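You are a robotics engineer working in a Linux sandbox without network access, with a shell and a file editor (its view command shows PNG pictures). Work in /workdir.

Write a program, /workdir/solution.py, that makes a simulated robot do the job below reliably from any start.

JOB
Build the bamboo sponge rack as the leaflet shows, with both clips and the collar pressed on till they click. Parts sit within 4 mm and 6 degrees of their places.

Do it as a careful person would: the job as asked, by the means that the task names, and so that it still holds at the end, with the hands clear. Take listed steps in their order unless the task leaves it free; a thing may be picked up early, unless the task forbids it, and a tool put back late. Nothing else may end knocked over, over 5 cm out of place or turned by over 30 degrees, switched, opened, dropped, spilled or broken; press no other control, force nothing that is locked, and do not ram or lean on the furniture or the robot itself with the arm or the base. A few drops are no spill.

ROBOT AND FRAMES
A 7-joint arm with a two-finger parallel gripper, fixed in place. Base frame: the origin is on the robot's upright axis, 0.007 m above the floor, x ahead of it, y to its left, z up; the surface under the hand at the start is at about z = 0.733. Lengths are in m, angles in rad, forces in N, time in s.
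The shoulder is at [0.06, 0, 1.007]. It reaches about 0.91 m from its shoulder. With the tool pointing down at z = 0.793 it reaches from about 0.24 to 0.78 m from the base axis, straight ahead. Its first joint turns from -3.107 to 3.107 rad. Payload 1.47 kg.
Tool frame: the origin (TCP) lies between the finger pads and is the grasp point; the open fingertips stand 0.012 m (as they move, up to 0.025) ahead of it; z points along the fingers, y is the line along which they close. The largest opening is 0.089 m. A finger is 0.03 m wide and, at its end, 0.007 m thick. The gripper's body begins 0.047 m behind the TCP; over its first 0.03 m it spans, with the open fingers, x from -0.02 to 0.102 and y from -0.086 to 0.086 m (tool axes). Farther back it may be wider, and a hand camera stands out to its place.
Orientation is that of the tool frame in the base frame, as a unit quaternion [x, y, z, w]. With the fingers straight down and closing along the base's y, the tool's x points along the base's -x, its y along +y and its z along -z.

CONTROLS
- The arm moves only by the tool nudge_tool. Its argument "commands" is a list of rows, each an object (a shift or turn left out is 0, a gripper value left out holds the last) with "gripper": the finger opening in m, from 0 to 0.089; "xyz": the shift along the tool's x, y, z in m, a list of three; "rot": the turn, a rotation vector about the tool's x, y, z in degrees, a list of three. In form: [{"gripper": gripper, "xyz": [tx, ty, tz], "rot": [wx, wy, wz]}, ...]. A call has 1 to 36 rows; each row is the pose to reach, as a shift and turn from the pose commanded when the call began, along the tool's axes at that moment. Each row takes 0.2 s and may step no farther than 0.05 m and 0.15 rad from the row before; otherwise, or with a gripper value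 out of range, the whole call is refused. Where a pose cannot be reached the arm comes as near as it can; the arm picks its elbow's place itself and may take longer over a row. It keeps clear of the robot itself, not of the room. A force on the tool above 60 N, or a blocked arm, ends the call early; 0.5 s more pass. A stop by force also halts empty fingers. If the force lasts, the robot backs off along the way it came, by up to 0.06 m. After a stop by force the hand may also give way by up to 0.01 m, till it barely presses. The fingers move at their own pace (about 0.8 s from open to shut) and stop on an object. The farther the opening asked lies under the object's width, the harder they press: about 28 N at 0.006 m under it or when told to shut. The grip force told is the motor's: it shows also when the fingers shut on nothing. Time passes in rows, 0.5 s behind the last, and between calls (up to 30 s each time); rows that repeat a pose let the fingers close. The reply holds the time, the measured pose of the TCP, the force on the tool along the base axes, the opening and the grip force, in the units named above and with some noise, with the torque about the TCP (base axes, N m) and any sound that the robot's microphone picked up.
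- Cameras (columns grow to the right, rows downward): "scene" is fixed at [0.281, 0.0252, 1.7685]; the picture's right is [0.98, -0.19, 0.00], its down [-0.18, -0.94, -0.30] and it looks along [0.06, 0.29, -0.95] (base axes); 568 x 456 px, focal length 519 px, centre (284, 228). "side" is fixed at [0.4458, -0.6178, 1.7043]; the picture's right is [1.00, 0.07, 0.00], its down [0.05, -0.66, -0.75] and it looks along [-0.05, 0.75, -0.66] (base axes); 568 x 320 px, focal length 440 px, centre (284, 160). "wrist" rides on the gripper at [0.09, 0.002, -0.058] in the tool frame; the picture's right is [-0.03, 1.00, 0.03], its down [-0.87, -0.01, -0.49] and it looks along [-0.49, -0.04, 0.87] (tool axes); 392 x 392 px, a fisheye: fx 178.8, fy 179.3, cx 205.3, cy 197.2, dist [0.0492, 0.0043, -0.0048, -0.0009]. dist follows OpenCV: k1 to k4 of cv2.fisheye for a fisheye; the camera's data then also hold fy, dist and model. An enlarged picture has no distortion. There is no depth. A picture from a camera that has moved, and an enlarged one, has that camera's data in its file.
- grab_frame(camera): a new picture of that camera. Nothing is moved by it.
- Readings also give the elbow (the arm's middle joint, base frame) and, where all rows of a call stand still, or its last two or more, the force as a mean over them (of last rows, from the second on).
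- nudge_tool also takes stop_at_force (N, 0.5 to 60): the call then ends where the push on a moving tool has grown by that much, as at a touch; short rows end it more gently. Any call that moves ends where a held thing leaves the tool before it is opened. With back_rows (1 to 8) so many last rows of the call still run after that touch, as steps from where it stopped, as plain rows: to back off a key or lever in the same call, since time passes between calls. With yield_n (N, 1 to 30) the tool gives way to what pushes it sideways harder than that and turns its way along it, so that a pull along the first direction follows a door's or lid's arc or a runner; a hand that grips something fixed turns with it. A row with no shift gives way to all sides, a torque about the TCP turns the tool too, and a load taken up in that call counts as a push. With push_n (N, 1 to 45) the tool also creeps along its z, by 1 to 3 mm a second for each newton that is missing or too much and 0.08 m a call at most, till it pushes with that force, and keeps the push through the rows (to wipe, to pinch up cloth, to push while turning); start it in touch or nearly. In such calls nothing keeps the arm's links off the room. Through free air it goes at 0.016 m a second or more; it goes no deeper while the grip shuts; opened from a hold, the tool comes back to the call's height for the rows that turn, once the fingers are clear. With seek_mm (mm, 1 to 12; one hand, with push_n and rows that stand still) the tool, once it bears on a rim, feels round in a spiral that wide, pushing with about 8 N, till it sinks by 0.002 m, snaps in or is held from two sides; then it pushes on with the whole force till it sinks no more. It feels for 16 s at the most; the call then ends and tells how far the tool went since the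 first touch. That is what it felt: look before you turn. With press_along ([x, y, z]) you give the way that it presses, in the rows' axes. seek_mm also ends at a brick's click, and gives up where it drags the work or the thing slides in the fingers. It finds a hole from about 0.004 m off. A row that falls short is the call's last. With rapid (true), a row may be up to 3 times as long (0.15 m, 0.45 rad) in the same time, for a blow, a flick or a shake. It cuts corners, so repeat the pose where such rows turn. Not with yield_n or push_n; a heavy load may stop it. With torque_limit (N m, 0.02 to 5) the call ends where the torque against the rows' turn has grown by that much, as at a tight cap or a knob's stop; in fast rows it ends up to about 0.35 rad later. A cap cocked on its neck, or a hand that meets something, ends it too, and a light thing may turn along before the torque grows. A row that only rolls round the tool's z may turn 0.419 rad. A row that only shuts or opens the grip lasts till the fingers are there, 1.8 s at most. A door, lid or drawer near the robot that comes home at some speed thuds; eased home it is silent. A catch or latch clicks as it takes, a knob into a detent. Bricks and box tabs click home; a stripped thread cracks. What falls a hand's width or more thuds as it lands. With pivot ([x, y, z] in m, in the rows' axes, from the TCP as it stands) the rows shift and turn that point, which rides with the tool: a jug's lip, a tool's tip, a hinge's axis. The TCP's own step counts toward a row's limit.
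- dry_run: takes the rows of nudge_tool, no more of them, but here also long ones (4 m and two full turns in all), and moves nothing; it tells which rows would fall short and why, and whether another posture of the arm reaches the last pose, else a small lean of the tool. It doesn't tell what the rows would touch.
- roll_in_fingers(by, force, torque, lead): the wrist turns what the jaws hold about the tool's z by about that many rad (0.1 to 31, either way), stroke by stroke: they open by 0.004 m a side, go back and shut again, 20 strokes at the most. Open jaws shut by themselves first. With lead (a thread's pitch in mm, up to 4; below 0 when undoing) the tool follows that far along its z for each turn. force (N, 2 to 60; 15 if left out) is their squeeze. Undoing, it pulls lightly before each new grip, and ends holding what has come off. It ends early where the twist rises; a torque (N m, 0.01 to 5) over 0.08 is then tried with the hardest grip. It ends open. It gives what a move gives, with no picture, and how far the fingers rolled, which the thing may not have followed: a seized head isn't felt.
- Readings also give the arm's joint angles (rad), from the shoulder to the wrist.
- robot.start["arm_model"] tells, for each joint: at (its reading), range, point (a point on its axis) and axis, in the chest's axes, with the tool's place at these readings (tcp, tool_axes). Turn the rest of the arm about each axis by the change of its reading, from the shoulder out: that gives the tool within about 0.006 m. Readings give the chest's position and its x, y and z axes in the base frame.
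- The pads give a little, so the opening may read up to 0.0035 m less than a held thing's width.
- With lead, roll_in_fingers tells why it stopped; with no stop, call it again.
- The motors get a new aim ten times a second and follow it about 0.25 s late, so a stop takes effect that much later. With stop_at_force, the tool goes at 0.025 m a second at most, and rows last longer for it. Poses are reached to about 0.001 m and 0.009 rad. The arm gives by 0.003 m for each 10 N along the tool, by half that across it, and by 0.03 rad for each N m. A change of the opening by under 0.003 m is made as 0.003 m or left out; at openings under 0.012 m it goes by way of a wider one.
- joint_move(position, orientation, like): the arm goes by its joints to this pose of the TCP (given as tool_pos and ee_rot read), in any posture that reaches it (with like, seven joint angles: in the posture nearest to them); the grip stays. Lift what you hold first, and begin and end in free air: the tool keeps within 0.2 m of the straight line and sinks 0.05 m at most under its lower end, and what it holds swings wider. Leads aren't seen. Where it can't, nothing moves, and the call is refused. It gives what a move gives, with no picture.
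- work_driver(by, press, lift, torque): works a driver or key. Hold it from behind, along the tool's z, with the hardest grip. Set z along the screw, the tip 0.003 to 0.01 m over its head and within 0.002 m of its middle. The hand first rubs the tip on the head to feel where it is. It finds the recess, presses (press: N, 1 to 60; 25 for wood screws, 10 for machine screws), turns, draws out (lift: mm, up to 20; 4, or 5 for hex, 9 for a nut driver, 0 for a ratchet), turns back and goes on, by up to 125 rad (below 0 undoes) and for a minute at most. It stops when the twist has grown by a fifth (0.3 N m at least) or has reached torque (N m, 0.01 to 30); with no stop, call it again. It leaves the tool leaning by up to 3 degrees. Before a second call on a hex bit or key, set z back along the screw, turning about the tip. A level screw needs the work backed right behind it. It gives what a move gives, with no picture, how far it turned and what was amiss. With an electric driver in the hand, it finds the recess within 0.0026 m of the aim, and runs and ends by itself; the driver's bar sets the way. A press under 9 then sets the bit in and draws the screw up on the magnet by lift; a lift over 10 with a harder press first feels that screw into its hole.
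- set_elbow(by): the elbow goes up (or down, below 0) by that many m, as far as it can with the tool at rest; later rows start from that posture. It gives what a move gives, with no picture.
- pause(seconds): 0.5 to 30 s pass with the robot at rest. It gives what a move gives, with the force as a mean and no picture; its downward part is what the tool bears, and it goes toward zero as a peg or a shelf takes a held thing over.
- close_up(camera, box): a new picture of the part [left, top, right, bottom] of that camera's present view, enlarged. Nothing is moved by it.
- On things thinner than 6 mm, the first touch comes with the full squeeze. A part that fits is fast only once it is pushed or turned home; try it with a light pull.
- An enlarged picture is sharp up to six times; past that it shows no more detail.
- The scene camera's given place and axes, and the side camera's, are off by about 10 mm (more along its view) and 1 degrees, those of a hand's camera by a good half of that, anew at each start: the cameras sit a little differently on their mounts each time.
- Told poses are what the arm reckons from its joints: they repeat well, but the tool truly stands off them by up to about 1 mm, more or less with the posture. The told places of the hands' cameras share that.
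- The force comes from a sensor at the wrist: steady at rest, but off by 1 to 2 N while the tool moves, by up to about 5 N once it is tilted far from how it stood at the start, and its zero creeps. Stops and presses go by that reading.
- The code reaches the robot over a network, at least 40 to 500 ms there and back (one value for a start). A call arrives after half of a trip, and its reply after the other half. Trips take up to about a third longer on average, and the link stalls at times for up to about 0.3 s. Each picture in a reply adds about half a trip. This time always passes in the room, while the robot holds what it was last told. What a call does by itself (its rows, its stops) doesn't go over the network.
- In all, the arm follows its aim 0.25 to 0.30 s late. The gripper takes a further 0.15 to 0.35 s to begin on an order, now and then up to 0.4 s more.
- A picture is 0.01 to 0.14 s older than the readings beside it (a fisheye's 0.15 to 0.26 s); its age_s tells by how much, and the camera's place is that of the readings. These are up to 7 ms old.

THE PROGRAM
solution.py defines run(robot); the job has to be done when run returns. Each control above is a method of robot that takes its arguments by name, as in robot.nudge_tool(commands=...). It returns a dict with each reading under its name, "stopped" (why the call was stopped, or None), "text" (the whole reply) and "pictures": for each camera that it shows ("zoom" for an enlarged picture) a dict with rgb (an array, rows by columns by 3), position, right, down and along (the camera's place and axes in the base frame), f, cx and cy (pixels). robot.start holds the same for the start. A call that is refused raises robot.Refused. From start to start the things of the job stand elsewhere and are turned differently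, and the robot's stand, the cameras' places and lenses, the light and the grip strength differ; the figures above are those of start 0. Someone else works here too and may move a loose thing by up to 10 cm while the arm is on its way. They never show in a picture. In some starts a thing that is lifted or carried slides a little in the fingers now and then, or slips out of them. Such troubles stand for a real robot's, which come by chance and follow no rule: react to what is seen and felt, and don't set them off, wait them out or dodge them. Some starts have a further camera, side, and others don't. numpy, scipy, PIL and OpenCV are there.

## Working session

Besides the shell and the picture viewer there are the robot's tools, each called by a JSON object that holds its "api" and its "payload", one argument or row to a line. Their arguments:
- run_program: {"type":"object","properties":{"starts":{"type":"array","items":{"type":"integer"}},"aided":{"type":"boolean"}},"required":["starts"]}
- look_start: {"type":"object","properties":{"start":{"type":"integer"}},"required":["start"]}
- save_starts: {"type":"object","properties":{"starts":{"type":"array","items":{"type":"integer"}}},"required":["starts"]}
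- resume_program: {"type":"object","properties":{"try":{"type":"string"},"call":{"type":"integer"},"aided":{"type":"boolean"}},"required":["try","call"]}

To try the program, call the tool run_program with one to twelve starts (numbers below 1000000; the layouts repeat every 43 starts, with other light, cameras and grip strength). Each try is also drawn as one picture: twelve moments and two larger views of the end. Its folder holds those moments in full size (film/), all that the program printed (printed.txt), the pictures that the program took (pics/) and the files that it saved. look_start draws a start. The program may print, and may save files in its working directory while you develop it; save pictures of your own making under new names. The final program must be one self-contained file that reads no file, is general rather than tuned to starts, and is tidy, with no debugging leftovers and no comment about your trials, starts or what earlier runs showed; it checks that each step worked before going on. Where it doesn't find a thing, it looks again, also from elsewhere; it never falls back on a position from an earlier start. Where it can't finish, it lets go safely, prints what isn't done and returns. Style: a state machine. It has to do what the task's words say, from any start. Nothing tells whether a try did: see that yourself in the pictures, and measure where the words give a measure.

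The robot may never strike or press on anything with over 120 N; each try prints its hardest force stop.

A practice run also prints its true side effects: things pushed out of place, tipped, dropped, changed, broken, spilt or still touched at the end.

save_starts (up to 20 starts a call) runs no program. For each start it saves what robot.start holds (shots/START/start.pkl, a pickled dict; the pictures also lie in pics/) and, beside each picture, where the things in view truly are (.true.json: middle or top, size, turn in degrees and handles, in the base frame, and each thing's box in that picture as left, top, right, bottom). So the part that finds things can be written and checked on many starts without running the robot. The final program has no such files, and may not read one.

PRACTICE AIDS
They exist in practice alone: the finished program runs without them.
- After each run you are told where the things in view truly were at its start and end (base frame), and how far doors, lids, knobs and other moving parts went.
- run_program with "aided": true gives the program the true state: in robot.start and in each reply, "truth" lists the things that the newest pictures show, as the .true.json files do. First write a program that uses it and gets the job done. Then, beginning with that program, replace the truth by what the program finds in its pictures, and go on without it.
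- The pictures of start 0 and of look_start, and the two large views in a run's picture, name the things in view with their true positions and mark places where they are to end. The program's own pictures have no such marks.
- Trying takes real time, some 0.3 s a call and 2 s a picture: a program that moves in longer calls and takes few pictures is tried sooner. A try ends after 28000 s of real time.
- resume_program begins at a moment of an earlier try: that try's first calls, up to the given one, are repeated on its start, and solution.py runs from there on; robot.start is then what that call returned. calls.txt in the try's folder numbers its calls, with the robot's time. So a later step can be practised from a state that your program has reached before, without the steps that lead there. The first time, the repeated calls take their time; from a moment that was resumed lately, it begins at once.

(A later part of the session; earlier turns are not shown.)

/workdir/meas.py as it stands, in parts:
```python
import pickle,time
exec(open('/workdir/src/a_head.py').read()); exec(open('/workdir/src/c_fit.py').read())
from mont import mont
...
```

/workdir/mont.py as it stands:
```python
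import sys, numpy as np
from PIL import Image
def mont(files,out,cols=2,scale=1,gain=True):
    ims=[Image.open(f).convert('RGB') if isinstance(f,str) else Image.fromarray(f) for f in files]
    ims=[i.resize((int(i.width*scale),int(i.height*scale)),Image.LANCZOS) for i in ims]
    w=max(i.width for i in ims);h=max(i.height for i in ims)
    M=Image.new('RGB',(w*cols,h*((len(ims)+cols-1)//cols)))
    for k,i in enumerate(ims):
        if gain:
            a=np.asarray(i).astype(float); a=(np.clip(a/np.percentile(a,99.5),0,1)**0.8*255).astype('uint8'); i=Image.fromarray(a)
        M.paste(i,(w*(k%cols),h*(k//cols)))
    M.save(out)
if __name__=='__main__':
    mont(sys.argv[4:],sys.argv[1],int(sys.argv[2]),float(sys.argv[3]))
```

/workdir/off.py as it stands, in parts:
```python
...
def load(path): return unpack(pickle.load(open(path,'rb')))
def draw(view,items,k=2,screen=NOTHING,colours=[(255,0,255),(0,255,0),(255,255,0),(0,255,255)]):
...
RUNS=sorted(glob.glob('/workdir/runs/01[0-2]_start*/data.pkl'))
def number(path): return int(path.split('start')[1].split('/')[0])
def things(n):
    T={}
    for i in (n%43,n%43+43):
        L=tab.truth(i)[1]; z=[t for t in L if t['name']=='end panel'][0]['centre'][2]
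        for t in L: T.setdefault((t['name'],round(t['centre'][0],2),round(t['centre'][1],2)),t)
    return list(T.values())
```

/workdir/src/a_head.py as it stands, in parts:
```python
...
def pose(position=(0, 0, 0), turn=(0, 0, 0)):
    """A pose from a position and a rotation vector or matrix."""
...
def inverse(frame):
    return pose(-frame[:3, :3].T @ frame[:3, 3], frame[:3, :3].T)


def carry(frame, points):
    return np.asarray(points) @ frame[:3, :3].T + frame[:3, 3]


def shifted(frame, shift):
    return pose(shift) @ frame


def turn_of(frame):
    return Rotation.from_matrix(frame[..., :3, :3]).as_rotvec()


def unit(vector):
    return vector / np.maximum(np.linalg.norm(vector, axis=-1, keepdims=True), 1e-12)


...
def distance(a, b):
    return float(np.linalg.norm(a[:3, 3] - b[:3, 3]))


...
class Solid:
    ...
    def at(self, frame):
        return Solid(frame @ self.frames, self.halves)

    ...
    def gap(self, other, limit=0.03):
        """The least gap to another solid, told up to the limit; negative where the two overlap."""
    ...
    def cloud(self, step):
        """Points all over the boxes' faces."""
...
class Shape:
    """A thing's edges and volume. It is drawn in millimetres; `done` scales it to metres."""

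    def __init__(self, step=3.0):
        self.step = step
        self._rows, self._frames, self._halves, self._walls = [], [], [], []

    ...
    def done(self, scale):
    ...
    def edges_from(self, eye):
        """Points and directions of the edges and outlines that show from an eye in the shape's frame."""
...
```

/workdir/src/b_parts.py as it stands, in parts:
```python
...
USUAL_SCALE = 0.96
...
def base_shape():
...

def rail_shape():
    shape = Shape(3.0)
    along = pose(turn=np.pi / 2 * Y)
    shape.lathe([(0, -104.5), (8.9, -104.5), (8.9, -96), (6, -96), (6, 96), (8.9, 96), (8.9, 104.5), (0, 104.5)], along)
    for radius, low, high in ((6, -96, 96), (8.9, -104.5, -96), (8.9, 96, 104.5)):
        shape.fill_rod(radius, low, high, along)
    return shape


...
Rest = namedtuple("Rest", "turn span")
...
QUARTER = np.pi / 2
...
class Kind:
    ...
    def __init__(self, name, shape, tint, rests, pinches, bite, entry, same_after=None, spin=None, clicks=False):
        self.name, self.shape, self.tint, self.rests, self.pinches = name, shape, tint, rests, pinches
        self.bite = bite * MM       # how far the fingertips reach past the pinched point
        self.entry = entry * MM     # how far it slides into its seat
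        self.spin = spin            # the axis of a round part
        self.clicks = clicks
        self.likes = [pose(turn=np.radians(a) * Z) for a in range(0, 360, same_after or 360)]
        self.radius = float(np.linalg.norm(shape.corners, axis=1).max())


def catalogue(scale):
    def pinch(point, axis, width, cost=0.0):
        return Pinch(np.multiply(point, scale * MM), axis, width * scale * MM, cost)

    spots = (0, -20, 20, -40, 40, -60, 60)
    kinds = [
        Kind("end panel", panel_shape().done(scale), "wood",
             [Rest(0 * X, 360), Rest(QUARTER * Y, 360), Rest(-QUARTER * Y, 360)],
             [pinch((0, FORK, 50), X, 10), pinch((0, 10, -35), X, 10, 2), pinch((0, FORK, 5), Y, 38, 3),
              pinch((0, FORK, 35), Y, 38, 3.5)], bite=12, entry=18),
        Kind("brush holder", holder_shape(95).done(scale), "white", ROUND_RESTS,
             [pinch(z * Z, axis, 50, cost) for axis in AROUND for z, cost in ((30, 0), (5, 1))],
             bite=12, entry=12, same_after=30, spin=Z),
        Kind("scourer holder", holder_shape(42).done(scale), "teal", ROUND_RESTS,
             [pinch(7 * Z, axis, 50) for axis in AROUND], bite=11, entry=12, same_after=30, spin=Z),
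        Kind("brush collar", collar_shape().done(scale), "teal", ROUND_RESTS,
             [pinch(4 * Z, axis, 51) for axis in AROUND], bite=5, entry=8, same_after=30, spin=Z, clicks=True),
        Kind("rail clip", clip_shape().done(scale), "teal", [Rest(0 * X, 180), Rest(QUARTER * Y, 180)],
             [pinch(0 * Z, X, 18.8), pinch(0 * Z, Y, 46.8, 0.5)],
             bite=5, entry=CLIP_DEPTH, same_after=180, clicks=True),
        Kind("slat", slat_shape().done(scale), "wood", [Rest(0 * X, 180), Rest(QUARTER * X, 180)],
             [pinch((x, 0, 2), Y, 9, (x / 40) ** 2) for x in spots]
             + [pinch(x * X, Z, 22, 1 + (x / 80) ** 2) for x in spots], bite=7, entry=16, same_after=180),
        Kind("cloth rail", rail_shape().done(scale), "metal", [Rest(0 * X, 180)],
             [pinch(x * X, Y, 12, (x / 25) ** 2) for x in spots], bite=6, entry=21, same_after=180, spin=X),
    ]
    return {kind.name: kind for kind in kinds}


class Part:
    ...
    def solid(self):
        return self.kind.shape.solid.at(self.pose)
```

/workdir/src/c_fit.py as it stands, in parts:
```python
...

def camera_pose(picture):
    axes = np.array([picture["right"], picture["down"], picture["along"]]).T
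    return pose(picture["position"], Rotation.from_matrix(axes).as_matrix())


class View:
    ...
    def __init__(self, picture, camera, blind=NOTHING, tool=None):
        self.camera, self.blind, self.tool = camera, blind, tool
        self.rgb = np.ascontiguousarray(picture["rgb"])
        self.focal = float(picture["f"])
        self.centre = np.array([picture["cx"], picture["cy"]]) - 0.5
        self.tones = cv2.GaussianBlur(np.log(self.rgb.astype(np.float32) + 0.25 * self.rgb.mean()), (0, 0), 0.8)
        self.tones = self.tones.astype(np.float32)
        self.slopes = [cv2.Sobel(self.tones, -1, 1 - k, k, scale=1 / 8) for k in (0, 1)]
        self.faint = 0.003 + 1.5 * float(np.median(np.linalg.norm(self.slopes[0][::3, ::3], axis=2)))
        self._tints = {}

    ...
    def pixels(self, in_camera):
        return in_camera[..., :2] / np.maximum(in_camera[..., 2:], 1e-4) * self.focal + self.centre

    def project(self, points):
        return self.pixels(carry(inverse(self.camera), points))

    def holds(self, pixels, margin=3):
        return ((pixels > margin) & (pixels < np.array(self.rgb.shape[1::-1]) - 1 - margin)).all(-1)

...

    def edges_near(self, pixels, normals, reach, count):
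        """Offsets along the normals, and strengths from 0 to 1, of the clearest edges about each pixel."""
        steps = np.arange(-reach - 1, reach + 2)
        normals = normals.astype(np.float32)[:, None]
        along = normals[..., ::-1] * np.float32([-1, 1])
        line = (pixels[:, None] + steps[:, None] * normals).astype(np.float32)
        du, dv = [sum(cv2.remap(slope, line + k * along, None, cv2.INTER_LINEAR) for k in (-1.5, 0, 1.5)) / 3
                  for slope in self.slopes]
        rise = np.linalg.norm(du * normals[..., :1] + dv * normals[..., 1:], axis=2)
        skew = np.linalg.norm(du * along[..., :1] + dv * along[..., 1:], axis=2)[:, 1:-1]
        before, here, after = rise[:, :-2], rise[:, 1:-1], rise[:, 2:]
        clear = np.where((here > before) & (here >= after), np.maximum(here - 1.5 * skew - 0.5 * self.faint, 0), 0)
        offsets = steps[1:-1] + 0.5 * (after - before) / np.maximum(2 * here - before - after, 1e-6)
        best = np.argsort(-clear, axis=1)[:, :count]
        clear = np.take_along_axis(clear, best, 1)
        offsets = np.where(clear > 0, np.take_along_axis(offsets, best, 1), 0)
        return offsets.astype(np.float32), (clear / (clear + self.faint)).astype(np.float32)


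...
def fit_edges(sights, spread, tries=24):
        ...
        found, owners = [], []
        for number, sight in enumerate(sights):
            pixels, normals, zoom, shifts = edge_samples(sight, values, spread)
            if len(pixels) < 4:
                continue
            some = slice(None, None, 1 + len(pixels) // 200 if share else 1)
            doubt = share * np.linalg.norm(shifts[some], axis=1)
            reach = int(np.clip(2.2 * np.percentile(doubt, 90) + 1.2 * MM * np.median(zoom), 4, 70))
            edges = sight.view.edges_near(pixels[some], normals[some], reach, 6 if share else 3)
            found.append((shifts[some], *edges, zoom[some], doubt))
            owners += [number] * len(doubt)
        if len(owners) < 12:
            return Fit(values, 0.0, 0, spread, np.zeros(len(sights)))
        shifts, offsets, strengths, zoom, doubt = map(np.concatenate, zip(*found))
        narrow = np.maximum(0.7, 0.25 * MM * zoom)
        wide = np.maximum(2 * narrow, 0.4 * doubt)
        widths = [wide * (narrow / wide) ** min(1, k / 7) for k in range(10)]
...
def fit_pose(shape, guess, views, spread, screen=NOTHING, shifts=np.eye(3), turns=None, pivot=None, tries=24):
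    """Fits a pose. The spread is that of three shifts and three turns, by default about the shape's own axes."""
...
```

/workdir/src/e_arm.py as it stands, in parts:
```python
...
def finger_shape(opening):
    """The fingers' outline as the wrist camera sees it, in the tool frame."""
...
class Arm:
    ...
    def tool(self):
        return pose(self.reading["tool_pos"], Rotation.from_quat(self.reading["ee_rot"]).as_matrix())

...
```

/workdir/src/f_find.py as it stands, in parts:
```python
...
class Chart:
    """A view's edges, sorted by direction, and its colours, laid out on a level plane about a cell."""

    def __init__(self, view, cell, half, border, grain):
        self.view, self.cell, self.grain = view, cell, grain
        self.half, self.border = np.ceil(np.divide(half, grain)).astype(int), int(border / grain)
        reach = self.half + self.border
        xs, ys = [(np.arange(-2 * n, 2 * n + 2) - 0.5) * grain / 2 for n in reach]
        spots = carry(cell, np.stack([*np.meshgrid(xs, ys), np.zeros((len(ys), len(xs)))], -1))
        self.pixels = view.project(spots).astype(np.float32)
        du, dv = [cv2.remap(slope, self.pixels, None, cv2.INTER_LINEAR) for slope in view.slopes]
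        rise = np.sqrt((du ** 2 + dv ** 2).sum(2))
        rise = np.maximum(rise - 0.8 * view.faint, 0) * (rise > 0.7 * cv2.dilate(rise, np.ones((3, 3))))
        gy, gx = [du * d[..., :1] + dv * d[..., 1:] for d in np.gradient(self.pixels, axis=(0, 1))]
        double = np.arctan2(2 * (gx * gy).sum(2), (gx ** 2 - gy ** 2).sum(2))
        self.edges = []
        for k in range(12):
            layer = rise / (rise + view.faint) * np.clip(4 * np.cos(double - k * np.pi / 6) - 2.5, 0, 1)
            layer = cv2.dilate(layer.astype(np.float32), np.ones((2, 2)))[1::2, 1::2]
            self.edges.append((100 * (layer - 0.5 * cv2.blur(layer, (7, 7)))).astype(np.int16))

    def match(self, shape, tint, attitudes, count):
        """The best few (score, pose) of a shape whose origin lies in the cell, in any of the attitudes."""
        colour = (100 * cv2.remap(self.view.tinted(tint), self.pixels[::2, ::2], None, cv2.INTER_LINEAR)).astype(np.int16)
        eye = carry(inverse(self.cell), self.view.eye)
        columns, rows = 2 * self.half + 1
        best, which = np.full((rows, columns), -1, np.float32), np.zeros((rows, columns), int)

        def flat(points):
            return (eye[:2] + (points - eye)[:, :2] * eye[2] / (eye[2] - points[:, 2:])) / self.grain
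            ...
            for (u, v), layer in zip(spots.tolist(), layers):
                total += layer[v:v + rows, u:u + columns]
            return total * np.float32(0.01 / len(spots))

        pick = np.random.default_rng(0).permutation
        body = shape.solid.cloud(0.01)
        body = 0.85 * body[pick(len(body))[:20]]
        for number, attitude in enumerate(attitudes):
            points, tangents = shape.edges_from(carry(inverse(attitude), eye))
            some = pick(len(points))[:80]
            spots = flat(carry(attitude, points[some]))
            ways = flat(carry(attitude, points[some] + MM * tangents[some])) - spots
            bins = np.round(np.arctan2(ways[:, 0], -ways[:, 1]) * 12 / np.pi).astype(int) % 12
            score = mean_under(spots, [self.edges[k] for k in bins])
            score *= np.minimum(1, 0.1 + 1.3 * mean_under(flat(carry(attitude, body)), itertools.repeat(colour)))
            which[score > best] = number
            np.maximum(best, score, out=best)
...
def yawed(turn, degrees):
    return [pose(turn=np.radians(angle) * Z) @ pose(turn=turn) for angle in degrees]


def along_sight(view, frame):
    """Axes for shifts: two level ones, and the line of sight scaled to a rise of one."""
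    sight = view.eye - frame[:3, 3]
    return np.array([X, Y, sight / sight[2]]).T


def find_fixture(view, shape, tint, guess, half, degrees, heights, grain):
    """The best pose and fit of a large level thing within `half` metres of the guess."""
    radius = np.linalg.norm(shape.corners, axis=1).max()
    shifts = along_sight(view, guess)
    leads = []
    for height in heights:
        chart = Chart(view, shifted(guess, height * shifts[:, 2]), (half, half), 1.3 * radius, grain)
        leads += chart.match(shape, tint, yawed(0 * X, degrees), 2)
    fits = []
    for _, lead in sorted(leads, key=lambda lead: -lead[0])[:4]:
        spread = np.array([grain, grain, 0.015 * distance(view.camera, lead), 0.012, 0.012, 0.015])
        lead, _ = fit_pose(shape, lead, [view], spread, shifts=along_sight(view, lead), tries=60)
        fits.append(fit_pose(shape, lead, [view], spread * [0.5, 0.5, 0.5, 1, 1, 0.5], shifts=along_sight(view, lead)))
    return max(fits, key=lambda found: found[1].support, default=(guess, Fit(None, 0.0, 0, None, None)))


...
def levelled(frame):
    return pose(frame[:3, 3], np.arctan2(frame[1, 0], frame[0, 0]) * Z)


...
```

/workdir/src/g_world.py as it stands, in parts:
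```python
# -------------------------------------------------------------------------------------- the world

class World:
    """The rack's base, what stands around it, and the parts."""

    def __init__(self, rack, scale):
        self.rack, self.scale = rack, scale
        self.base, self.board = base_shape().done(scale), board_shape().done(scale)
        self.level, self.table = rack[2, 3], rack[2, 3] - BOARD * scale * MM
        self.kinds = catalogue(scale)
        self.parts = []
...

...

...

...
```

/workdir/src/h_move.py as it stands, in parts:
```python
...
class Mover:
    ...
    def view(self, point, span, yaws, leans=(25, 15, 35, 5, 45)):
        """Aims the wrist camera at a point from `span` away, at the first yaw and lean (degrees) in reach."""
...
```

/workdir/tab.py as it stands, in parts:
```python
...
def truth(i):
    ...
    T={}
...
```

```bash
cd /workdir && cat > t6.py <<'EOF'
from off import *
O=[]
for r in RUNS:
    D=load(r); n=number(r)
    b=[t for t in things(n) if t['name'] in('rack base','rack parts board')]
    sc=np.mean([t['size'][0]*(1e3 if 'base' in t['name'] else 310/.78) for t in b[-1:]])/310
    P=base_shape().done(USUAL_SCALE).points[::10]; g=levelled(D['bases'][0][1])
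    def m(x):
        o=[]
        for v,T in D['bases']:
            s=v.project(carry(T,P)); o.append((v.pixels(carry(inverse(v.camera@pose(x[4:7],x[7:]))@g@pose(x[:3],x[3]*Z),P*sc/USUAL_SCALE))-s)[v.holds(s)].ravel())
        return np.concatenate(o)
    x=least_squares(m,np.zeros(10),x_scale=.01).x; err=pose(x[4:7],x[7:]); o=[]
    for (v,_,T),w in zip(D['hands'],(.03,.07)):
        v.camera=v.camera@err; T,f=fit_pose(finger_shape(w),v.tool,[v],[.002]*3+[1e-4]*3,shifts=v.tool[:3,:3],tries=200); o+=list(f.values[:3]*1e3)
    O.append(o); print(n,np.array(o),round((g[2,3]+x[2])*1e3,1))
print(np.mean(O,0),np.std(O,0))
EOF
python3 t6.py
```

```text
0 [ 0.22 -0.26 -1.78  0.47 -0.13 -1.85] 744.7
2 [-0.63 -0.22 -0.61 -0.16 -0.24 -1.01] 748.2
5 [ 0.5   0.12 -2.24  0.48  0.05 -1.97] 753.1
10 [-1.61  0.82 -1.97 -0.2   0.52  0.87] 742.4
13 [ 0.07 -0.06 -1.86  0.37 -0.03 -2.21] 748.5
15 [ 1.37 -0.23 -2.32  0.85 -0.23 -1.79] 754.2
17 [ 0.29  0.28 -2.21 -2.07 -1.16  2.43] 744.6
18 [ 0.28 -0.06 -2.14  0.24 -0.12 -1.83] 753.5
44 [-0.3   0.23 -1.52  0.01  0.21 -1.78] 745.9
47 [ 0.76  0.26 -2.    0.96  0.26 -2.05] 743.0
49 [ 0.61 -0.03 -2.78  0.49 -0.1  -2.6 ] 759.0
57 [-0.22 -0.05 -1.19  0.2   0.03 -1.23] 755.2
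59 [-1.11  0.13 -0.04 -0.54  0.12 -0.62] 749.1
8 [-0.45  0.1  -1.72 -0.11  0.09 -1.94] 743.9
[-0.02  0.07 -1.74  0.07 -0.05 -1.26] [0.75 0.27 0.69 0.71 0.37 1.31]
```

```bash
cd /workdir && python3 - <<'EOF'
p='src/b_parts.py'; s=open(p).read()
s=s.replace('''axis=1).max())
''','''axis=1).max())
        self.skin = np.random.default_rng(0).permutation(shape.solid.cloud(0.003))[:150]
''')
open(p,'w').write(s)
EOF
time python3 t7.py
```

```text
0 reg [0.62 0.56 0.54 0.47] leaflet 0.68 [ 0.03  0.26 -0.01] 0s
   panel[6s]60/48 59/46 older[1s]83/43 x77/43 older[2s]71/56 x67/56 ollar[2s]74/67 x7/18  clip[2s]79/32 71/57 slat[7s]77/44 42/48(13mm)  rail[2s]
2 reg [0.53 0.6  0.61 0.54] leaflet 0.64 [-0.05  0.24 -0.  ] 0s
   panel[5s]54/29 52/36 older[1s]75/48 x72/48 older[2s]65/27 x63/55 ollar[2s]68/46  clip[2s]77/43 57/40 slat[6s]69/40 42/41(3mm)  rail[2s]47/44(3mm)
5 reg [0.59 0.65 0.62 0.52] leaflet 0.49 [ 0.01  0.18 -0.  ] 0s
   panel[6s]64/43 61/48 older[1s]76/63 x71/63 older[2s]68/48 x65/48 ollar[2s]73/47 x7/16  clip[3s]70/61(3mm) 66/62 x5/21 slat[7s]86/47 78/55 77/50 38/48(11mm) x32/45  rail[2s]76/45
10 reg [0.63 0.61 0.59 0.51] leaflet 0.70 [ 0.09  0.22 -0.01] 0s
   panel[4s]59/37 36/39(55mm) older[1s]89/56 x88/56 older[2s]80/42 x78/42 ollar[2s]79/67 x9/23  clip[3s]78/57 66/55 slat[7s]79/50(3mm) 71/52(4mm) 29/45(33mm) 28/44(40mm) 27/44(41mm)  rail[2s]
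13 reg [0.64 0.57 0.56 0.57] leaflet 0.76 [-0.08  0.25 -0.01] 0s
   panel[4s]57/34 56/35 x19/33 older[1s]70/37 x68/37 older[2s]78/61 x76/61 ollar[2s]78/61 x9/21  clip[3s]78/59 72/61 slat[7s]69/58 59/48(9mm) 34/46(24mm)  rail[2s]
15 reg [0.63 0.64 0.62 0.54] leaflet 0.72 [-0.01  0.26 -0.01] 0s
   panel[5s]61/39 58/35 x7/30 older[1s]72/42 x70/42 older[2s]76/37 ollar[2s]81/59  clip[3s]79/51 66/48 slat[7s]81/61 77/59  rail[2s]75/47
17 reg [0.58 0.57 0.61 0.47] leaflet 0.59 [-0.04  0.21 -0.01] 0s
   panel[6s]68/41 60/41 older[1s]82/43 x82/43 older[2s]77/37 x70/37 ollar[2s]83/63 x8/17  clip[3s]68/35(4mm) 52/55 slat[6s]78/55 71/53 30/45(15mm) 28/37(40mm) 28/39(26mm)  rail[2s]
18 reg [0.59 0.56 0.58 0.49] leaflet 0.69 [-0.05  0.23 -0.01] 0s
   panel[6s]56/30 54/41 x23/31 older[1s]70/37 x69/37 older[2s]79/44 x6/18 ollar[2s]79/59 x6/21  clip[2s]64/55 slat[6s]77/45 74/72 43/47(14mm)  rail[2s]62/44
44 reg [0.55 0.64 0.62 0.5 ] leaflet 0.49 [-0.08  0.25 -0.01] 0s
   panel[4s]64/44 38/51(20mm) older[1s]85/56 x84/56 older[2s]78/53 x71/53 ollar[2s]72/58 x6/21  clip[3s]74/52 70/62 slat[6s]77/53 72/52 29/40(9mm) 29/44(4mm) 28/40(24mm)  rail[2s]61/45
47 reg [0.59 0.59 0.63 0.53] leaflet 0.45 [-0.1   0.23 -0.01] 0s
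   panel[6s]64/41 61/44 older[1s]77/42 x76/42 older[2s]70/47 x67/52 ollar[2s]71/57 x8/20  clip[3s]70/65 63/47 slat[6s]75/50 72/48  rail[2s]68/47
49 reg [0.62 0.58 0.58 0.46] leaflet 0.66 [ 0.03  0.22 -0.01] 0s
   panel[6s] older[1s]68/49 x66/49 older[2s]70/59 x70/59 ollar[2s]77/68 x6/20  clip[2s]73/48 65/59 slat[6s]77/50  rail[2s]
57 reg [0.59 0.59 0.59 0.48] leaflet 0.62 [ 0.02  0.25 -0.01] 0s
   panel[6s]58/36 22/31(412mm) 19/31(436mm) older[1s]82/48 x81/48 older[2s]64/48 x60/45 ollar[2s]75/56 x5/18  clip[2s]72/36 67/60 slat[6s]77/50 77/49 66/46 65/49 x39/42  rail[2s]
59 reg [0.62 0.69 0.67 0.62] leaflet 0.63 [-0.13  0.23 -0.01] 0s
   panel[4s]28/38(34mm) 19/35(14mm) 16/40(40mm) older[1s]87/54 x83/54 older[2s]79/31 x65/55 ollar[2s]74/67 x7/21  clip[2s]69/58 67/54 slat[6s]83/43 75/67 70/44 64/39(26mm) x34/44  rail[2s]
8 reg [0.64 0.68 0.61 0.55] leaflet 0.71 [ 0.07  0.22 -0.01] 0s
   panel[6s]62/38 36/48(461mm) x35/41 older[1s]92/46 x87/46 older[2s]76/36 x73/36 ollar[2s]78/64 x6/19  clip[2s]71/48 49/49 slat[6s]67/54(8mm)  rail[2s]
real	2m55.576s
user	5m34.015s
sys	0m3.933s
```

```bash
cd /workdir && cat > t8.py <<'EOF'
from t7 import *
n=int(sys.argv[1]); r=[r for r in RUNS if number(r)==n][0]
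D,W,V,F=setup(r); T=tab.truth(n)[1]; items=[]
for name in ('end panel','slat','cloth rail'):
    k=W.kinds[name]; L=W._leads(k,k.rests[0],V[0],WORK_AREA); parts=[p for p in W.parts if p.kind is k]
    for t,p in zip([t for t in T if t['name']==name],parts):
        P=pose(t['centre'],np.radians(t['yaw'])*Z)
        d=[np.linalg.norm((l[:2,3]-P[:2,3]))*1e3 for s,l in L]; i=next((i for i,x in enumerate(d) if x<6),-1)
        f,sure=W.refit(p,P,V,[.001]*3+[.02]*3)
        g,s2=W.refit(p,L[i][1],V,[GRAIN,GRAIN,.005,.08,.06,.06],tries=80,shifts=along_sight(V[0],L[i][1]))
        print(name,'lead rank',i,round(L[i][0],2),round(d[i],1),'| from truth',round(sure,2),(inverse(P)@f)[:3,3]*1e3,np.degrees(turn_of(inverse(P)@f)),'gap',round(k.shape.solid.at(f).gap(W.solid())*1e3,1),'| from lead',round(s2,2),(inverse(P)@g)[:3,3]*1e3,np.degrees(turn_of(inverse(P)@g)))
        p.pose=f; items.append((k.shape,f))
        if name=='slat': items+=[(k.shape,l,1) for s,l in L[:0]]
    print([ (round(s,2),*(carry(inverse(W.rack),l[:3,3])[:2]*1e3).astype(int).tolist()) for s,l in L[:10]])
mont([draw(v,items,2,W.screen()) for v in (V[1],V[3])],'/tmp/a.png',2,.55,False)
EOF
python3 t8.py 49
```

```text
end panel lead rank 12 0.38 2.7 | from truth 0.52 [-1.07  0.67  0.09] [ 0.15  0.07 -0.43] gap -0.1 | from lead 0.52 [-1.07  0.67  0.08] [ 0.15  0.07 -0.43]
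end panel lead rank 13 0.38 3.7 | from truth 0.59 [-0.07  0.65  0.63] [-0.36  0.18 -0.51] gap 0.1 | from lead 0.22 [ 4.77  0.27 -1.32] [-0.26 -0.44  4.12]
[(0.49, -182, 68), (0.48, -182, 1), (0.47, -182, -17), (0.47, -182, -26), (0.46, -182, 17), (0.46, -182, 32), (0.41, -182, -71), (0.41, -182, -60), (0.4, -182, -84), (0.39, -264, 40)]
slat lead rank -1 0.29 461.4 | from truth 0.75 [-0.02  1.4   0.11] [-0.23 -0.16 -0.47] gap 0.0 | from lead 0.09 [ 47.61 459.78  -9.85] [  6.53  -4.41 -94.49]
slat lead rank 6 0.5 5.3 | from truth 0.77 [-1.26  0.48  0.45] [ 0.11 -0.13 -0.36] gap 0.4 | from lead 0.77 [-1.31  0.51  0.55] [ 0.11 -0.15 -0.35]
slat lead rank -1 0.29 544.0 | from truth 0.7 [0.24 1.34 0.63] [-0.08  0.16 -0.41] gap 0.6 | from lead 0.09 [ 48.48 542.75  -9.85] [  6.53  -4.41 -94.49]
slat lead rank -1 0.29 585.8 | from truth 0.79 [0.18 2.02 1.07] [-0.48  0.32 -0.5 ] gap 0.5 | from lead 0.09 [ 48.6  584.62  -9.85] [  6.53  -4.41 -94.49]
[(0.53, -308, 5), (0.53, -265, 5), (0.53, -231, 136), (0.52, -267, 20), (0.51, -265, -2), (0.5, -183, 131), (0.5, -214, 134), (0.5, -162, 129), (0.49, -308, -10), (0.49, -267, -16)]
cloth rail lead rank 17 0.4 3.5 | from truth 0.64 [ 2.09 -0.53  1.15] [-0.   -3.81 -0.21] gap 1.0 | from lead 0.65 [ 2.44 -0.57  1.4 ] [ 0.04 -3.77 -0.21]
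[(0.49, 58, 0), (0.48, -112, -3), (0.48, 42, 12), (0.46, 42, 20), (0.46, 58, -24), (0.46, 58, 5), (0.45, -276, 0), (0.43, -267, 12), (0.42, -267, 25), (0.42, -276, -8)]
```

View /tmp/a.png

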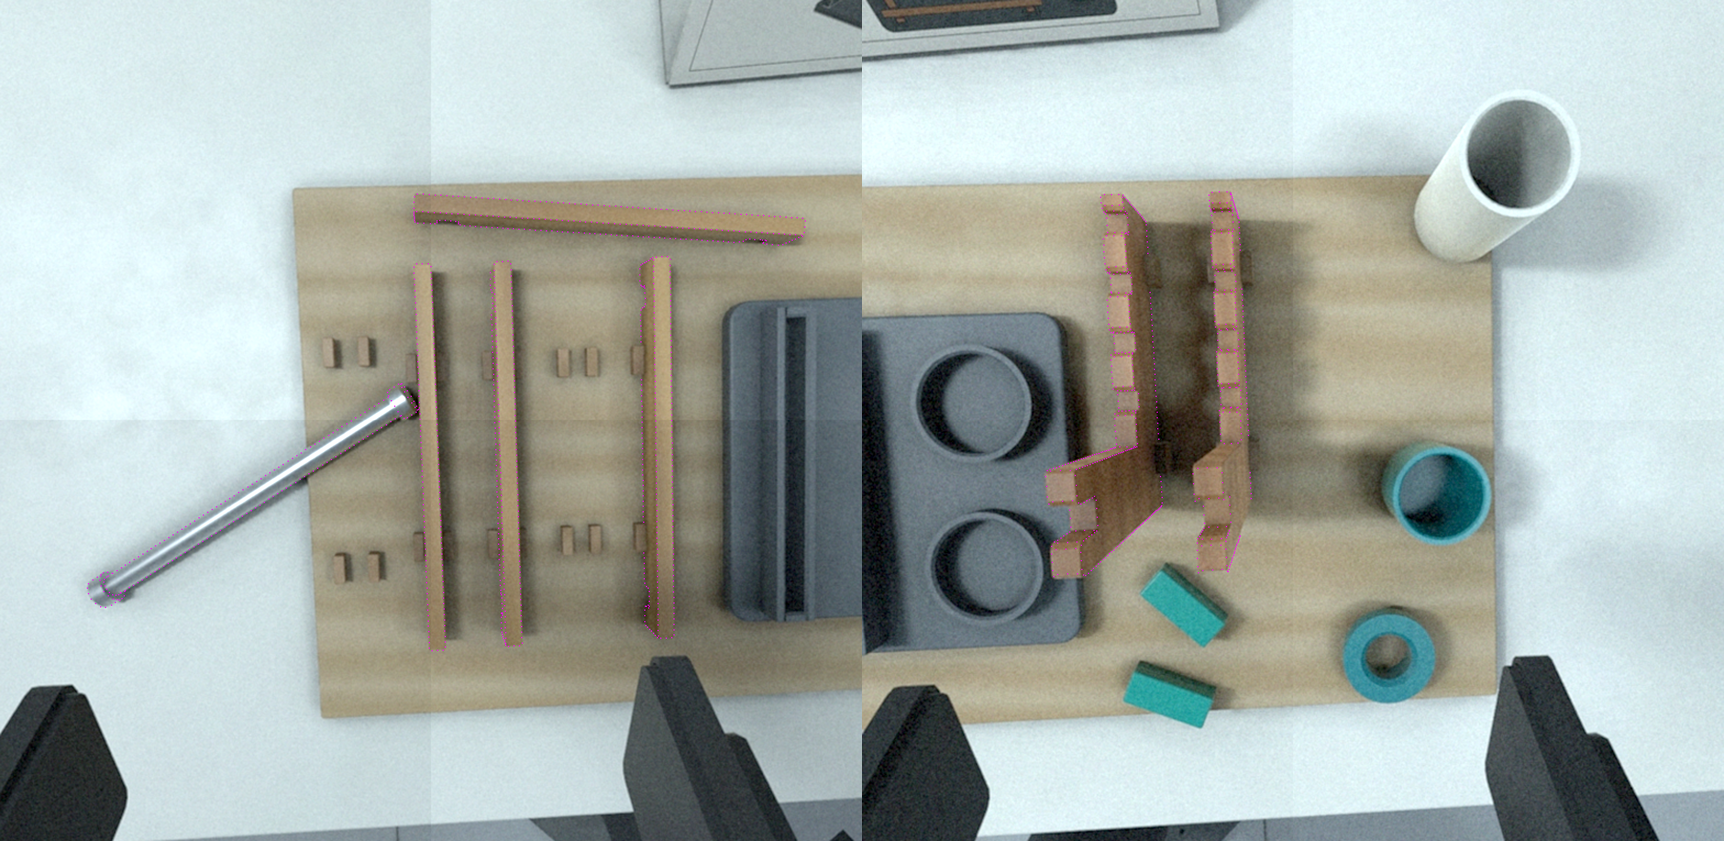

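```bash
cd /workdir && sed -i 's/kind.skin/kind.shape.skin/' src/g_world.py && time python3 t7.py
```

```text
0 panel[6s]60/1 60/2 older[1s]77/1 older[4s]73/1 ollar[3s]73/1  clip[3s]71/1 79/2 slat[20s]69/1 64/2 73/3  rail[13s]
2 panel[8s]56/3 55/26 older[1s]75/1 older[4s]67/1 ollar[3s]67/2  clip[3s]74/1 51/15 slat[13s]68/1 64/5 68/6 64/12  rail[13s]46/26
5 panel[6s]64/1 64/2 older[1s]76/1 older[4s]65/1 ollar[3s]73/1  clip[3s]67/1 68/2(3mm) slat[15s]78/1 74/2 79/9 74/10  rail[6s]61/1
10 panel[7s]63/1 36/26(19mm) older[0s]87/1 older[4s]81/1 ollar[3s]79/1  clip[3s]76/1 64/4 slat[19s]74/3 75/8(3mm) 68/10(4mm) 74/22(3mm)  rail[6s]63/1(4mm)
13 panel[6s]57/1 55/26 older[1s]69/1 older[5s]76/1 ollar[2s]78/1  clip[2s]72/1 57/2 slat[10s]74/1 72/2 72/3 67/5  rail[15s]
15 panel[4s]61/1 58/2 older[1s]71/1 older[4s]77/1 ollar[2s]80/1  clip[2s]78/1 62/2 slat[10s]80/1 67/2 75/3 72/4  rail[6s]57/3
17 panel[6s]61/1 69/2 older[1s]82/1 older[4s]64/1 ollar[3s]83/1  clip[3s]68/6(4mm) 46/7 slat[16s]74/1 76/3 73/10 77/13  rail[6s]63/1
18 panel[6s]57/2 55/12 older[0s]70/1 older[4s]76/1 ollar[3s]79/1  clip[3s]59/1 75/3 slat[22s]69/1 69/2 67/16 71/22  rail[14s]54/26
44 panel[9s]60/5 38/26(17mm) older[1s]73/1 older[4s]65/1 ollar[4s]  clip[3s]68/1 72/3 slat[12s]66/1 73/2 74/3 62/6  rail[16s]48/26
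47 panel[5s]64/1 61/2 older[1s]75/1 older[4s]70/1 ollar[3s]71/1  clip[3s]63/1 54/7 slat[20s]70/1 72/3 66/6 67/14  rail[16s]53/26
49 panel[10s]58/1 53/26 older[1s]70/1 older[6s]70/1 ollar[3s]77/1  clip[3s]65/1 71/2 slat[16s]67/1 69/2 71/4 66/8  rail[19s]49/26
57 panel[6s]59/1 57/2 older[1s]81/1 older[5s]65/1 ollar[3s]75/1  clip[3s]70/1 60/3 slat[20s]71/2 60/4 71/6 63/14  rail[15s]
59 panel[6s]69/4 66/6 older[1s]86/1 older[6s]72/1 ollar[3s]76/1  clip[4s]68/5 53/10 slat[22s]72/1 68/2 73/3 66/17  rail[18s]
8 panel[9s]61/6 66/12 older[1s]87/1 older[5s]75/1 ollar[4s]78/1  clip[4s]61/1 57/2 slat[28s]83/1 74/2 78/9  rail[17s]
real	6m9.834s
user	11m33.268s
sys	0m3.749s
```

```bash
cd /workdir && cat > t8.py <<'EOF'
from t7 import *
ims=[]
for arg in sys.argv[1:]:
    n,name=arg.split(':'); n=int(n); r=[r for r in RUNS if number(r)==n][0]
    D,W,V,F=setup(r); T=tab.truth(n)[1]; items=[]; name=[k for k in W.kinds if name in k][-1]
    k=W.kinds[name]; Ls=[W._leads(k,k.rests[0],v,WORK_AREA) for v in (V[:1] if 'panel' in name else V)]; parts=[p for p in W.parts if p.kind is k]
    for t,p in zip([t for t in T if t['name']==name],parts):
        P=pose(t['centre'],np.radians(t['yaw'])*Z)
        f,sure,_=max([W.refit(p,P@pose(turn=a*Y),V,[.001]*3+[.02]*3) for a in (0,-.1,.1)],key=lambda x:x.sure)
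        print(n,name,'from truth',round(sure,2),(inverse(P)@f)[:3,3]*1e3,np.degrees(turn_of(inverse(P)@f)),'gap',round(k.shape.solid.at(f).gap(W.solid())*1e3,1))
        for L,v in zip(Ls,V):
            d=[np.linalg.norm(v.project(l[:3,3])-v.project(P[:3,3]))/v.focal*distance(v.camera,P)*1e3 for s,l in L]; i=next((i for i,x in enumerate(d) if x<10),-1)
            if i>=0:
                g,s2,_=W._follow_up(p,L[i][1],v,V); print('    lead rank',i,round(L[i][0],2),'best',round(L[0][0],2),round(d[i],1),'->',round(s2,2),(inverse(P)@g)[:3,3]*1e3,np.degrees(turn_of(inverse(P)@g)))
        if 'rail' in name:
            for v in V[:2]:
                u=v.project(carry(f,k.shape.corners)); a=np.maximum(u.min(0)-10,0).astype(int)*2; b=(u.max(0)+10).astype(int)*2; ims.append(draw(v,[(k.shape,f)],2,W.screen())[a[1]:b[1],a[0]:b[0]])
if ims: mont(ims,'/tmp/a.png',len(ims),1,False)
EOF
python3 t8.py 13:rail 59:rail 44:panel 44:collar 10:panel; python3 t8.py 8:slat | tail -9
```

```text
13 cloth rail from truth 0.41 [-0.48  0.48 -1.82] [-0.04 -1.41  0.79] gap -3.4
    lead rank 16 0.34 best 0.4 5.3 -> 0.33 [ 3.53  3.47 -0.33] [  9.42   0.02 178.82]
    lead rank 1 0.32 best 0.32 5.4 -> 0.35 [ 3.09  5.34 -2.13] [  -1.9  -173.75    0.09]
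59 cloth rail from truth 0.48 [ 1.46 -2.44 -1.13] [0.   1.27 0.04] gap -2.7
    lead rank 0 0.4 best 0.4 0.8 -> 0.37 [ 1.83  2.02 -3.02] [  -1.41    0.01 -179.84]
    lead rank 0 0.4 best 0.4 3.1 -> 0.37 [ 1.8   2.1  -2.76] [  -1.38   -0.01 -179.84]
44 end panel from truth 0.6 [ 0.28 -0.01  0.37] [ 0.07  0.21 -0.2 ] gap -0.1
    lead rank 10 0.39 best 0.52 0.7 -> 0.6 [ 0.26 -0.02  0.31] [ 0.05  0.26 -0.17]
44 end panel from truth 0.59 [-0.29  0.04  0.42] [-0.03 -0.38 -0.05] gap -0.0
    lead rank 0 0.52 best 0.52 7.4 -> 0.36 [ -0.15 -20.3   -0.84] [ -0.26  -3.82 179.83]
44 brush collar from truth 0.66 [ 0.79 -0.12  3.2 ] [ 0.11  0.21 -0.  ] gap 2.9
    lead rank 0 0.61 best 0.61 0.6 -> 0.68 [ 1.08 -0.69  4.69] [  -0.02   -1.29 -173.1 ]
    lead rank 0 0.57 best 0.57 0.3 -> 0.68 [ 1.08 -0.69  4.7 ] [  -0.02   -1.3  -173.1 ]
10 end panel from truth 0.68 [-0.52  0.56  0.37] [ 0.01  0.09 -0.15] gap -0.1
    lead rank 3 0.39 best 0.42 4.5 -> 0.32 [-0.6   8.15  0.38] [ -0.12  -0.44 179.87]
10 end panel from truth 0.64 [-0.77  1.08  0.46] [-0.17 -0.02 -0.29] gap -0.2
    lead rank 0 0.42 best 0.42 1.0 -> 0.63 [-0.79  1.09  0.45] [-0.19 -0.02 -0.3 ]
8 slat from truth 0.75 [0.21 0.56 0.33] [-0.3  -0.12  0.17] gap 0.2
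    lead rank 2 0.47 best 0.52 2.0 -> 0.74 [0.21 0.56 0.31] [   0.27   -0.45 -179.83]
    lead rank 42 0.29 best 0.55 5.6 -> 0.19 [ 6.94  8.26 -3.78] [   2.82   -2.36 -159.83]
    lead rank 0 0.4 best 0.4 3.2 -> 0.74 [0.21 0.56 0.32] [   0.26   -0.46 -179.83]
8 slat from truth 0.8 [ 0.11 -0.71  0.38] [ 0.19 -0.68  0.6 ] gap -1.4
    lead rank 25 0.36 best 0.55 1.7 -> 0.8 [ 0.15 -0.69  0.48] [   0.7     0.26 -179.45]
8 slat from truth 0.82 [ 0.19 -0.36  0.19] [-2.55  0.13  0.  ] gap -0.1
    lead rank 0 0.52 best 0.52 1.0 -> 0.83 [ 0.23 -0.46  0.17] [  0.27   4.89 179.91]
    lead rank 0 0.55 best 0.55 2.7 -> 0.82 [ 0.2  -0.46  0.21] [  0.26   4.91 179.91]
```

View /tmp/a.png

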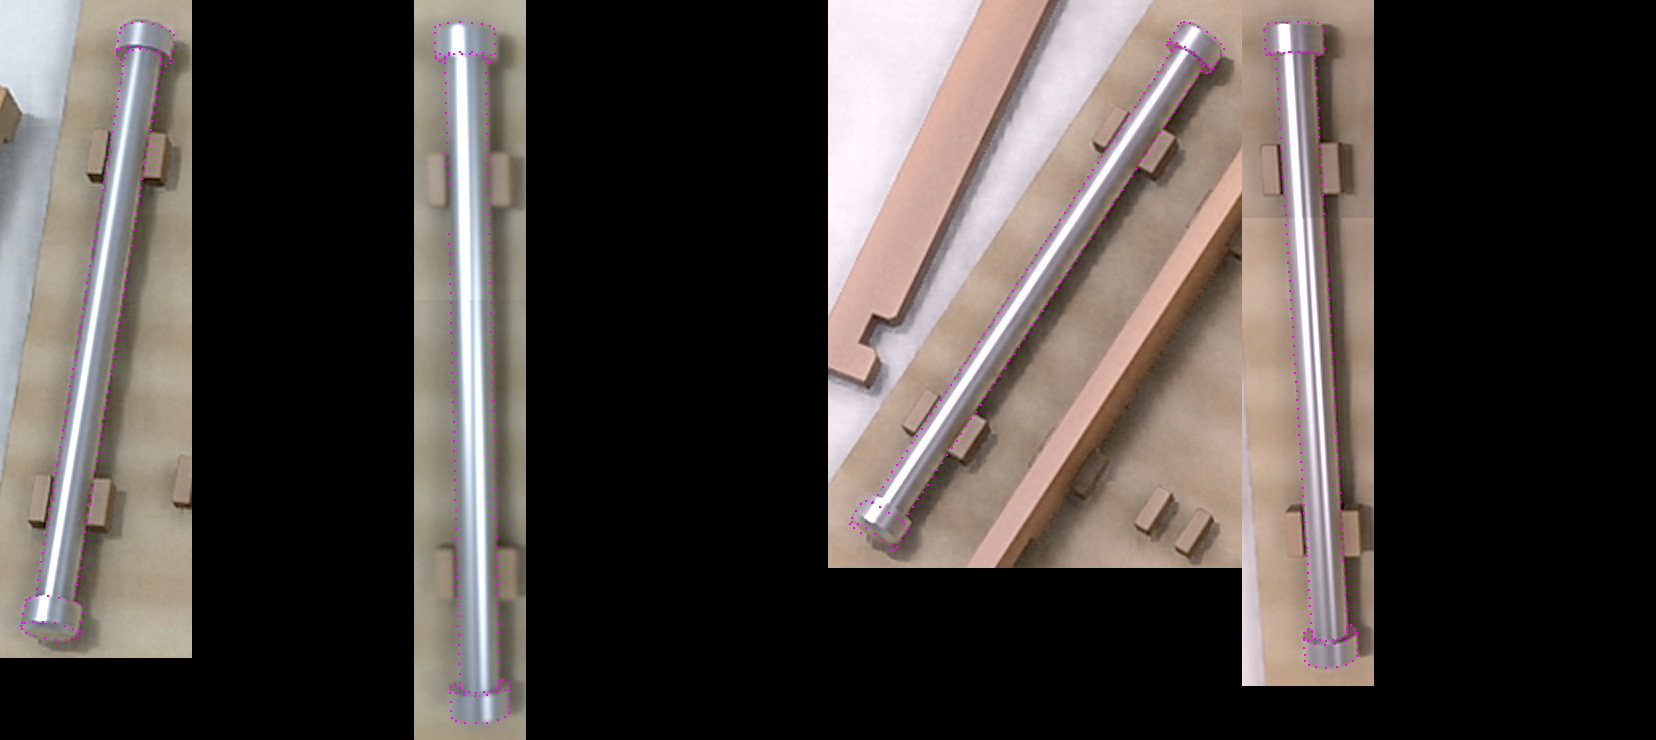

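```bash
cd /workdir && python3 - <<'EOF'
p='src/c_fit.py'; s=open(p).read()
a=s.index("        self.tones = cv2.Gauss"); b=s.index("        self._tints = {}")
s=s[:a]+'''        tones = np.log(self.rgb + np.float32(0.25 * self.rgb.mean() + 1), dtype=np.float32)
        tones = cv2.GaussianBlur(cv2.transform(tones, LIGHT_AND_HUES), (0, 0), 0.8)
        self.slopes = [cv2.Sobel(tones, -1, 1 - k, k, scale=1 / 8) for k in (0, 1)]
        self.noise = 1.3 * np.median(np.abs(self.slopes[0][::3, ::3]), axis=(0, 1))
'''+s[b:]
s=s.replace("def camera_pose(","LIGHT_AND_HUES = unit(np.array([(1.0, 1, 1), (1, 0, -1), (-1, 2, -1)]))\n\n\ndef camera_pose(")
s=s.replace('''    def edges_near(self, pixels, normals, reach, count):''','''    def faint(self, mix):
        """The slope of an edge that barely stands out from the grain."""
        return 0.003 + 1.5 * float(np.linalg.norm(self.noise * mix))

    def edges_near(self, pixels, normals, reach, count, mix):''')
s=s.replace("for k in (-1.5, 0, 1.5)) / 3\n","for k in (-1.5, 0, 1.5)) * mix / 3\n").replace("self.faint,","self.faint(mix),").replace("self.faint))","self.faint(mix)))")
s=s.replace("6 if share else 3)","6 if share else 3, sight.shape.mix)")
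open(p,'w').write(s)
p='src/a_head.py'; s=open(p).read()
s=s.replace('''    def __init__(self, step=3.0):
        self.step = step
''','''    def __init__(self, step=3.0, mix=(1, 1.5, 1.5)):
        self.step = step
        self.mix = np.float32(mix)      # how much brightness and the two hues count in its edges
''')
open(p,'w').write(s)
p='src/b_parts.py'; s=open(p).read()
s=s.replace('''def rail_shape():
    shape = Shape(3.0)''','''def rail_shape():
    shape = Shape(3.0, mix=(0.3, 2, 1))''')
s=s.replace("[Rest(0 * X, 360), Rest(QUARTER * Y, 360), Rest(-QUARTER * Y, 360)]","[Rest(0 * X, 180), Rest(np.pi * Z, 180), Rest(QUARTER * Y), Rest(-QUARTER * Y)]")
open(p,'w').write(s)
p='src/f_find.py'; s=open(p).read()
s=s.replace("def __init__(self, view, cell, half, border, grain):\n        self.view, self.cell, self.grain = view, cell, grain","def __init__(self, view, shape, cell, half, grain):\n        self.view, self.shape, self.cell, self.grain = view, shape, cell, grain").replace("int(border / grain)","int(1.3 * shape.radius / grain)")
s=s.replace("None, cv2.INTER_LINEAR) for slope in view.slopes]","None, cv2.INTER_LINEAR) * shape.mix for slope in view.slopes]\n        faint = view.faint(shape.mix)").replace("view.faint)","faint)")
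s=s.replace("def match(self, shape, tint","def match(self, tint").replace("0.85 * shape.skin","0.85 * self.shape.skin").replace("tangents = shape.edges_from(carry(inverse(attitude)","tangents = self.shape.edges_from(carry(inverse(attitude)")
s=s.replace("    radius = np.linalg.norm(shape.corners, axis=1).max()\n","").replace("Chart(view, shifted(guess, height * shifts[:, 2]), (half, half), 1.3 * radius, grain)","Chart(view, shape, shifted(guess, height * shifts[:, 2]), (half, half), grain)").replace("chart.match(shape, ","chart.match(")
open(p,'w').write(s)
p='src/a_head.py'; s=open(p).read()
s=s.replace("        self.skin =","        self.radius = float(np.linalg.norm(self.corners, axis=1).max())\n        self.skin =")
open(p,'w').write(s)
p='src/b_parts.py'; s=open(p).read()
s=s.replace("        self.radius = float(np.linalg.norm(shape.corners, axis=1).max())\n","")
open(p,'w').write(s)
p='src/g_world.py'; s=open(p).read()
s=s.replace('''            for _, lead in Chart(view, usual, (0.16, 0.08), 0.4, 0.002).match(shape, "white", yawed(0 * X, np.arange(-20, 20, 0.7)), 2):''','''            chart = Chart(view, shape, usual, (0.18, 0.08), 0.002)
            for _, lead in chart.match("white", yawed(0 * X, np.arange(-20, 20, 0.7)), 2):''')
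s=s.replace("Chart(view, cell, (high - low) / counts / 2, 1.3 * kind.radius, grain)","Chart(view, kind.shape, cell, (high - low) / counts / 2, grain)").replace("chart.match(kind.shape, ","chart.match(")
a=s.index("        queues = [["); b=s.index("        finds, tried")
s=s[:a]+s[b:]
s=s.replace("abs(kind.shape.solid.at(find.pose).gap(self.solid())) < 0.003","-0.003 < kind.shape.solid.at(find.pose).gap(self.solid()) < 0.006")
a=s.index("        for lead, view in filter")
s=s[:a]+'''        for rest, view in itertools.product(rests, lookouts):
            most = len(tried) + 3 + 3 * len(lost)
            for _, lead in self._leads(kind, rest, view, area) if lost else ():
                body = kind.shape.solid.at(shifted(lead, 0.004 * along_sight(view, lead)[:, 2]))
                if not lost or len(tried) == most:
                    break
                if body.gap(self.solid()) > -0.006 and sum(body.gap(other) < -0.004 for other in tried[-6:]) < 2:
                    tried.append(body)
                    finds.append(self._follow_up(lost[0], lead, view, views))
                    take(0.52)
        take(0.42)


'''
open(p,'w').write(s)
p='t7.py'; s=open(p).read()
s=s.replace("k.rests[:1] if tall else k.rests[:2]","k.rests[:2]")
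open(p,'w').write(s)
EOF
cat > t9.py <<'EOF'
from t7 import *
MX=[(1,1,1),(1,2,2),(.5,2,1),(.3,2,1),(.15,2,1)]
def two(r):
    n=number(r); D,W,V,F=setup(r); T=tab.truth(n)[1]; o=[]
    for name in ('cloth rail','slat','end panel','rail clip'):
        k=W.kinds[name]; p=[p for p in W.parts if p.kind is k][0]; t=[t for t in things(n) if t['name']==name][0]; P=pose(t['centre'],np.radians(t['yaw'])*Z); row=[]
        for m in MX:
            k.shape.mix=np.float32(m)
            f,sure,_=max([W.refit(p,P@pose(turn=a*Y),V,[.001]*3+[.02]*3) for a in (0,-.07,.07)],key=lambda x:x.sure); row.append((sure,abs(k.shape.solid.at(f).gap(W.ground)*1e3)))
        o.append(row)
    return o
if __name__=='__main__':
    from multiprocessing import Pool
    with Pool(2) as p: O=np.array(p.map(two,RUNS))
    print(O[:,0].transpose(2,1,0)); print(O.mean(0).transpose(2,0,1))
EOF
time python3 t9.py
```

```text
[[[0.35 0.45 0.6  0.62 0.4  0.58 0.59 0.53 0.45 0.51 0.49 0.43 0.48 0.55]
  [0.31 0.43 0.6  0.61 0.39 0.57 0.57 0.55 0.46 0.51 0.49 0.43 0.46 0.55]
  [0.25 0.37 0.57 0.58 0.36 0.54 0.53 0.53 0.37 0.48 0.48 0.36 0.43 0.46]
  [0.24 0.35 0.53 0.53 0.32 0.51 0.47 0.48 0.3  0.43 0.43 0.34 0.45 0.4 ]
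  [0.25 0.28 0.44 0.41 0.28 0.44 0.32 0.36 0.23 0.31 0.35 0.3  0.41 0.36]]

 [[0.49 2.3  0.76 0.19 3.28 4.28 1.3  0.87 0.14 2.03 0.72 2.8  2.5  4.25]
  [1.66 2.31 0.75 0.36 3.49 4.26 1.32 0.67 0.18 1.92 0.75 3.17 2.91 4.7 ]
  [2.98 2.56 0.74 0.4  3.08 4.23 1.42 0.78 3.76 1.85 0.14 3.83 2.3  4.63]
  [5.43 2.3  0.68 0.31 3.07 4.52 1.46 0.68 4.64 1.81 1.03 3.82 4.42 5.34]
  [1.33 4.43 0.72 0.12 1.67 4.26 1.19 0.8  2.48 1.95 0.77 3.46 2.9  2.45]]]
[[[0.5  0.49 0.45 0.41 0.34]
  [0.71 0.72 0.71 0.67 0.61]
  [0.6  0.62 0.61 0.59 0.55]
  [0.62 0.61 0.58 0.57 0.56]]

 [[1.85 2.03 2.34 2.82 2.04]
  [0.12 0.13 0.22 0.37 0.52]
  [0.15 0.14 0.14 0.13 0.14]
  [0.44 0.57 0.86 0.95 1.02]]]
real	0m28.141s
user	0m45.278s
sys	0m1.273s
```

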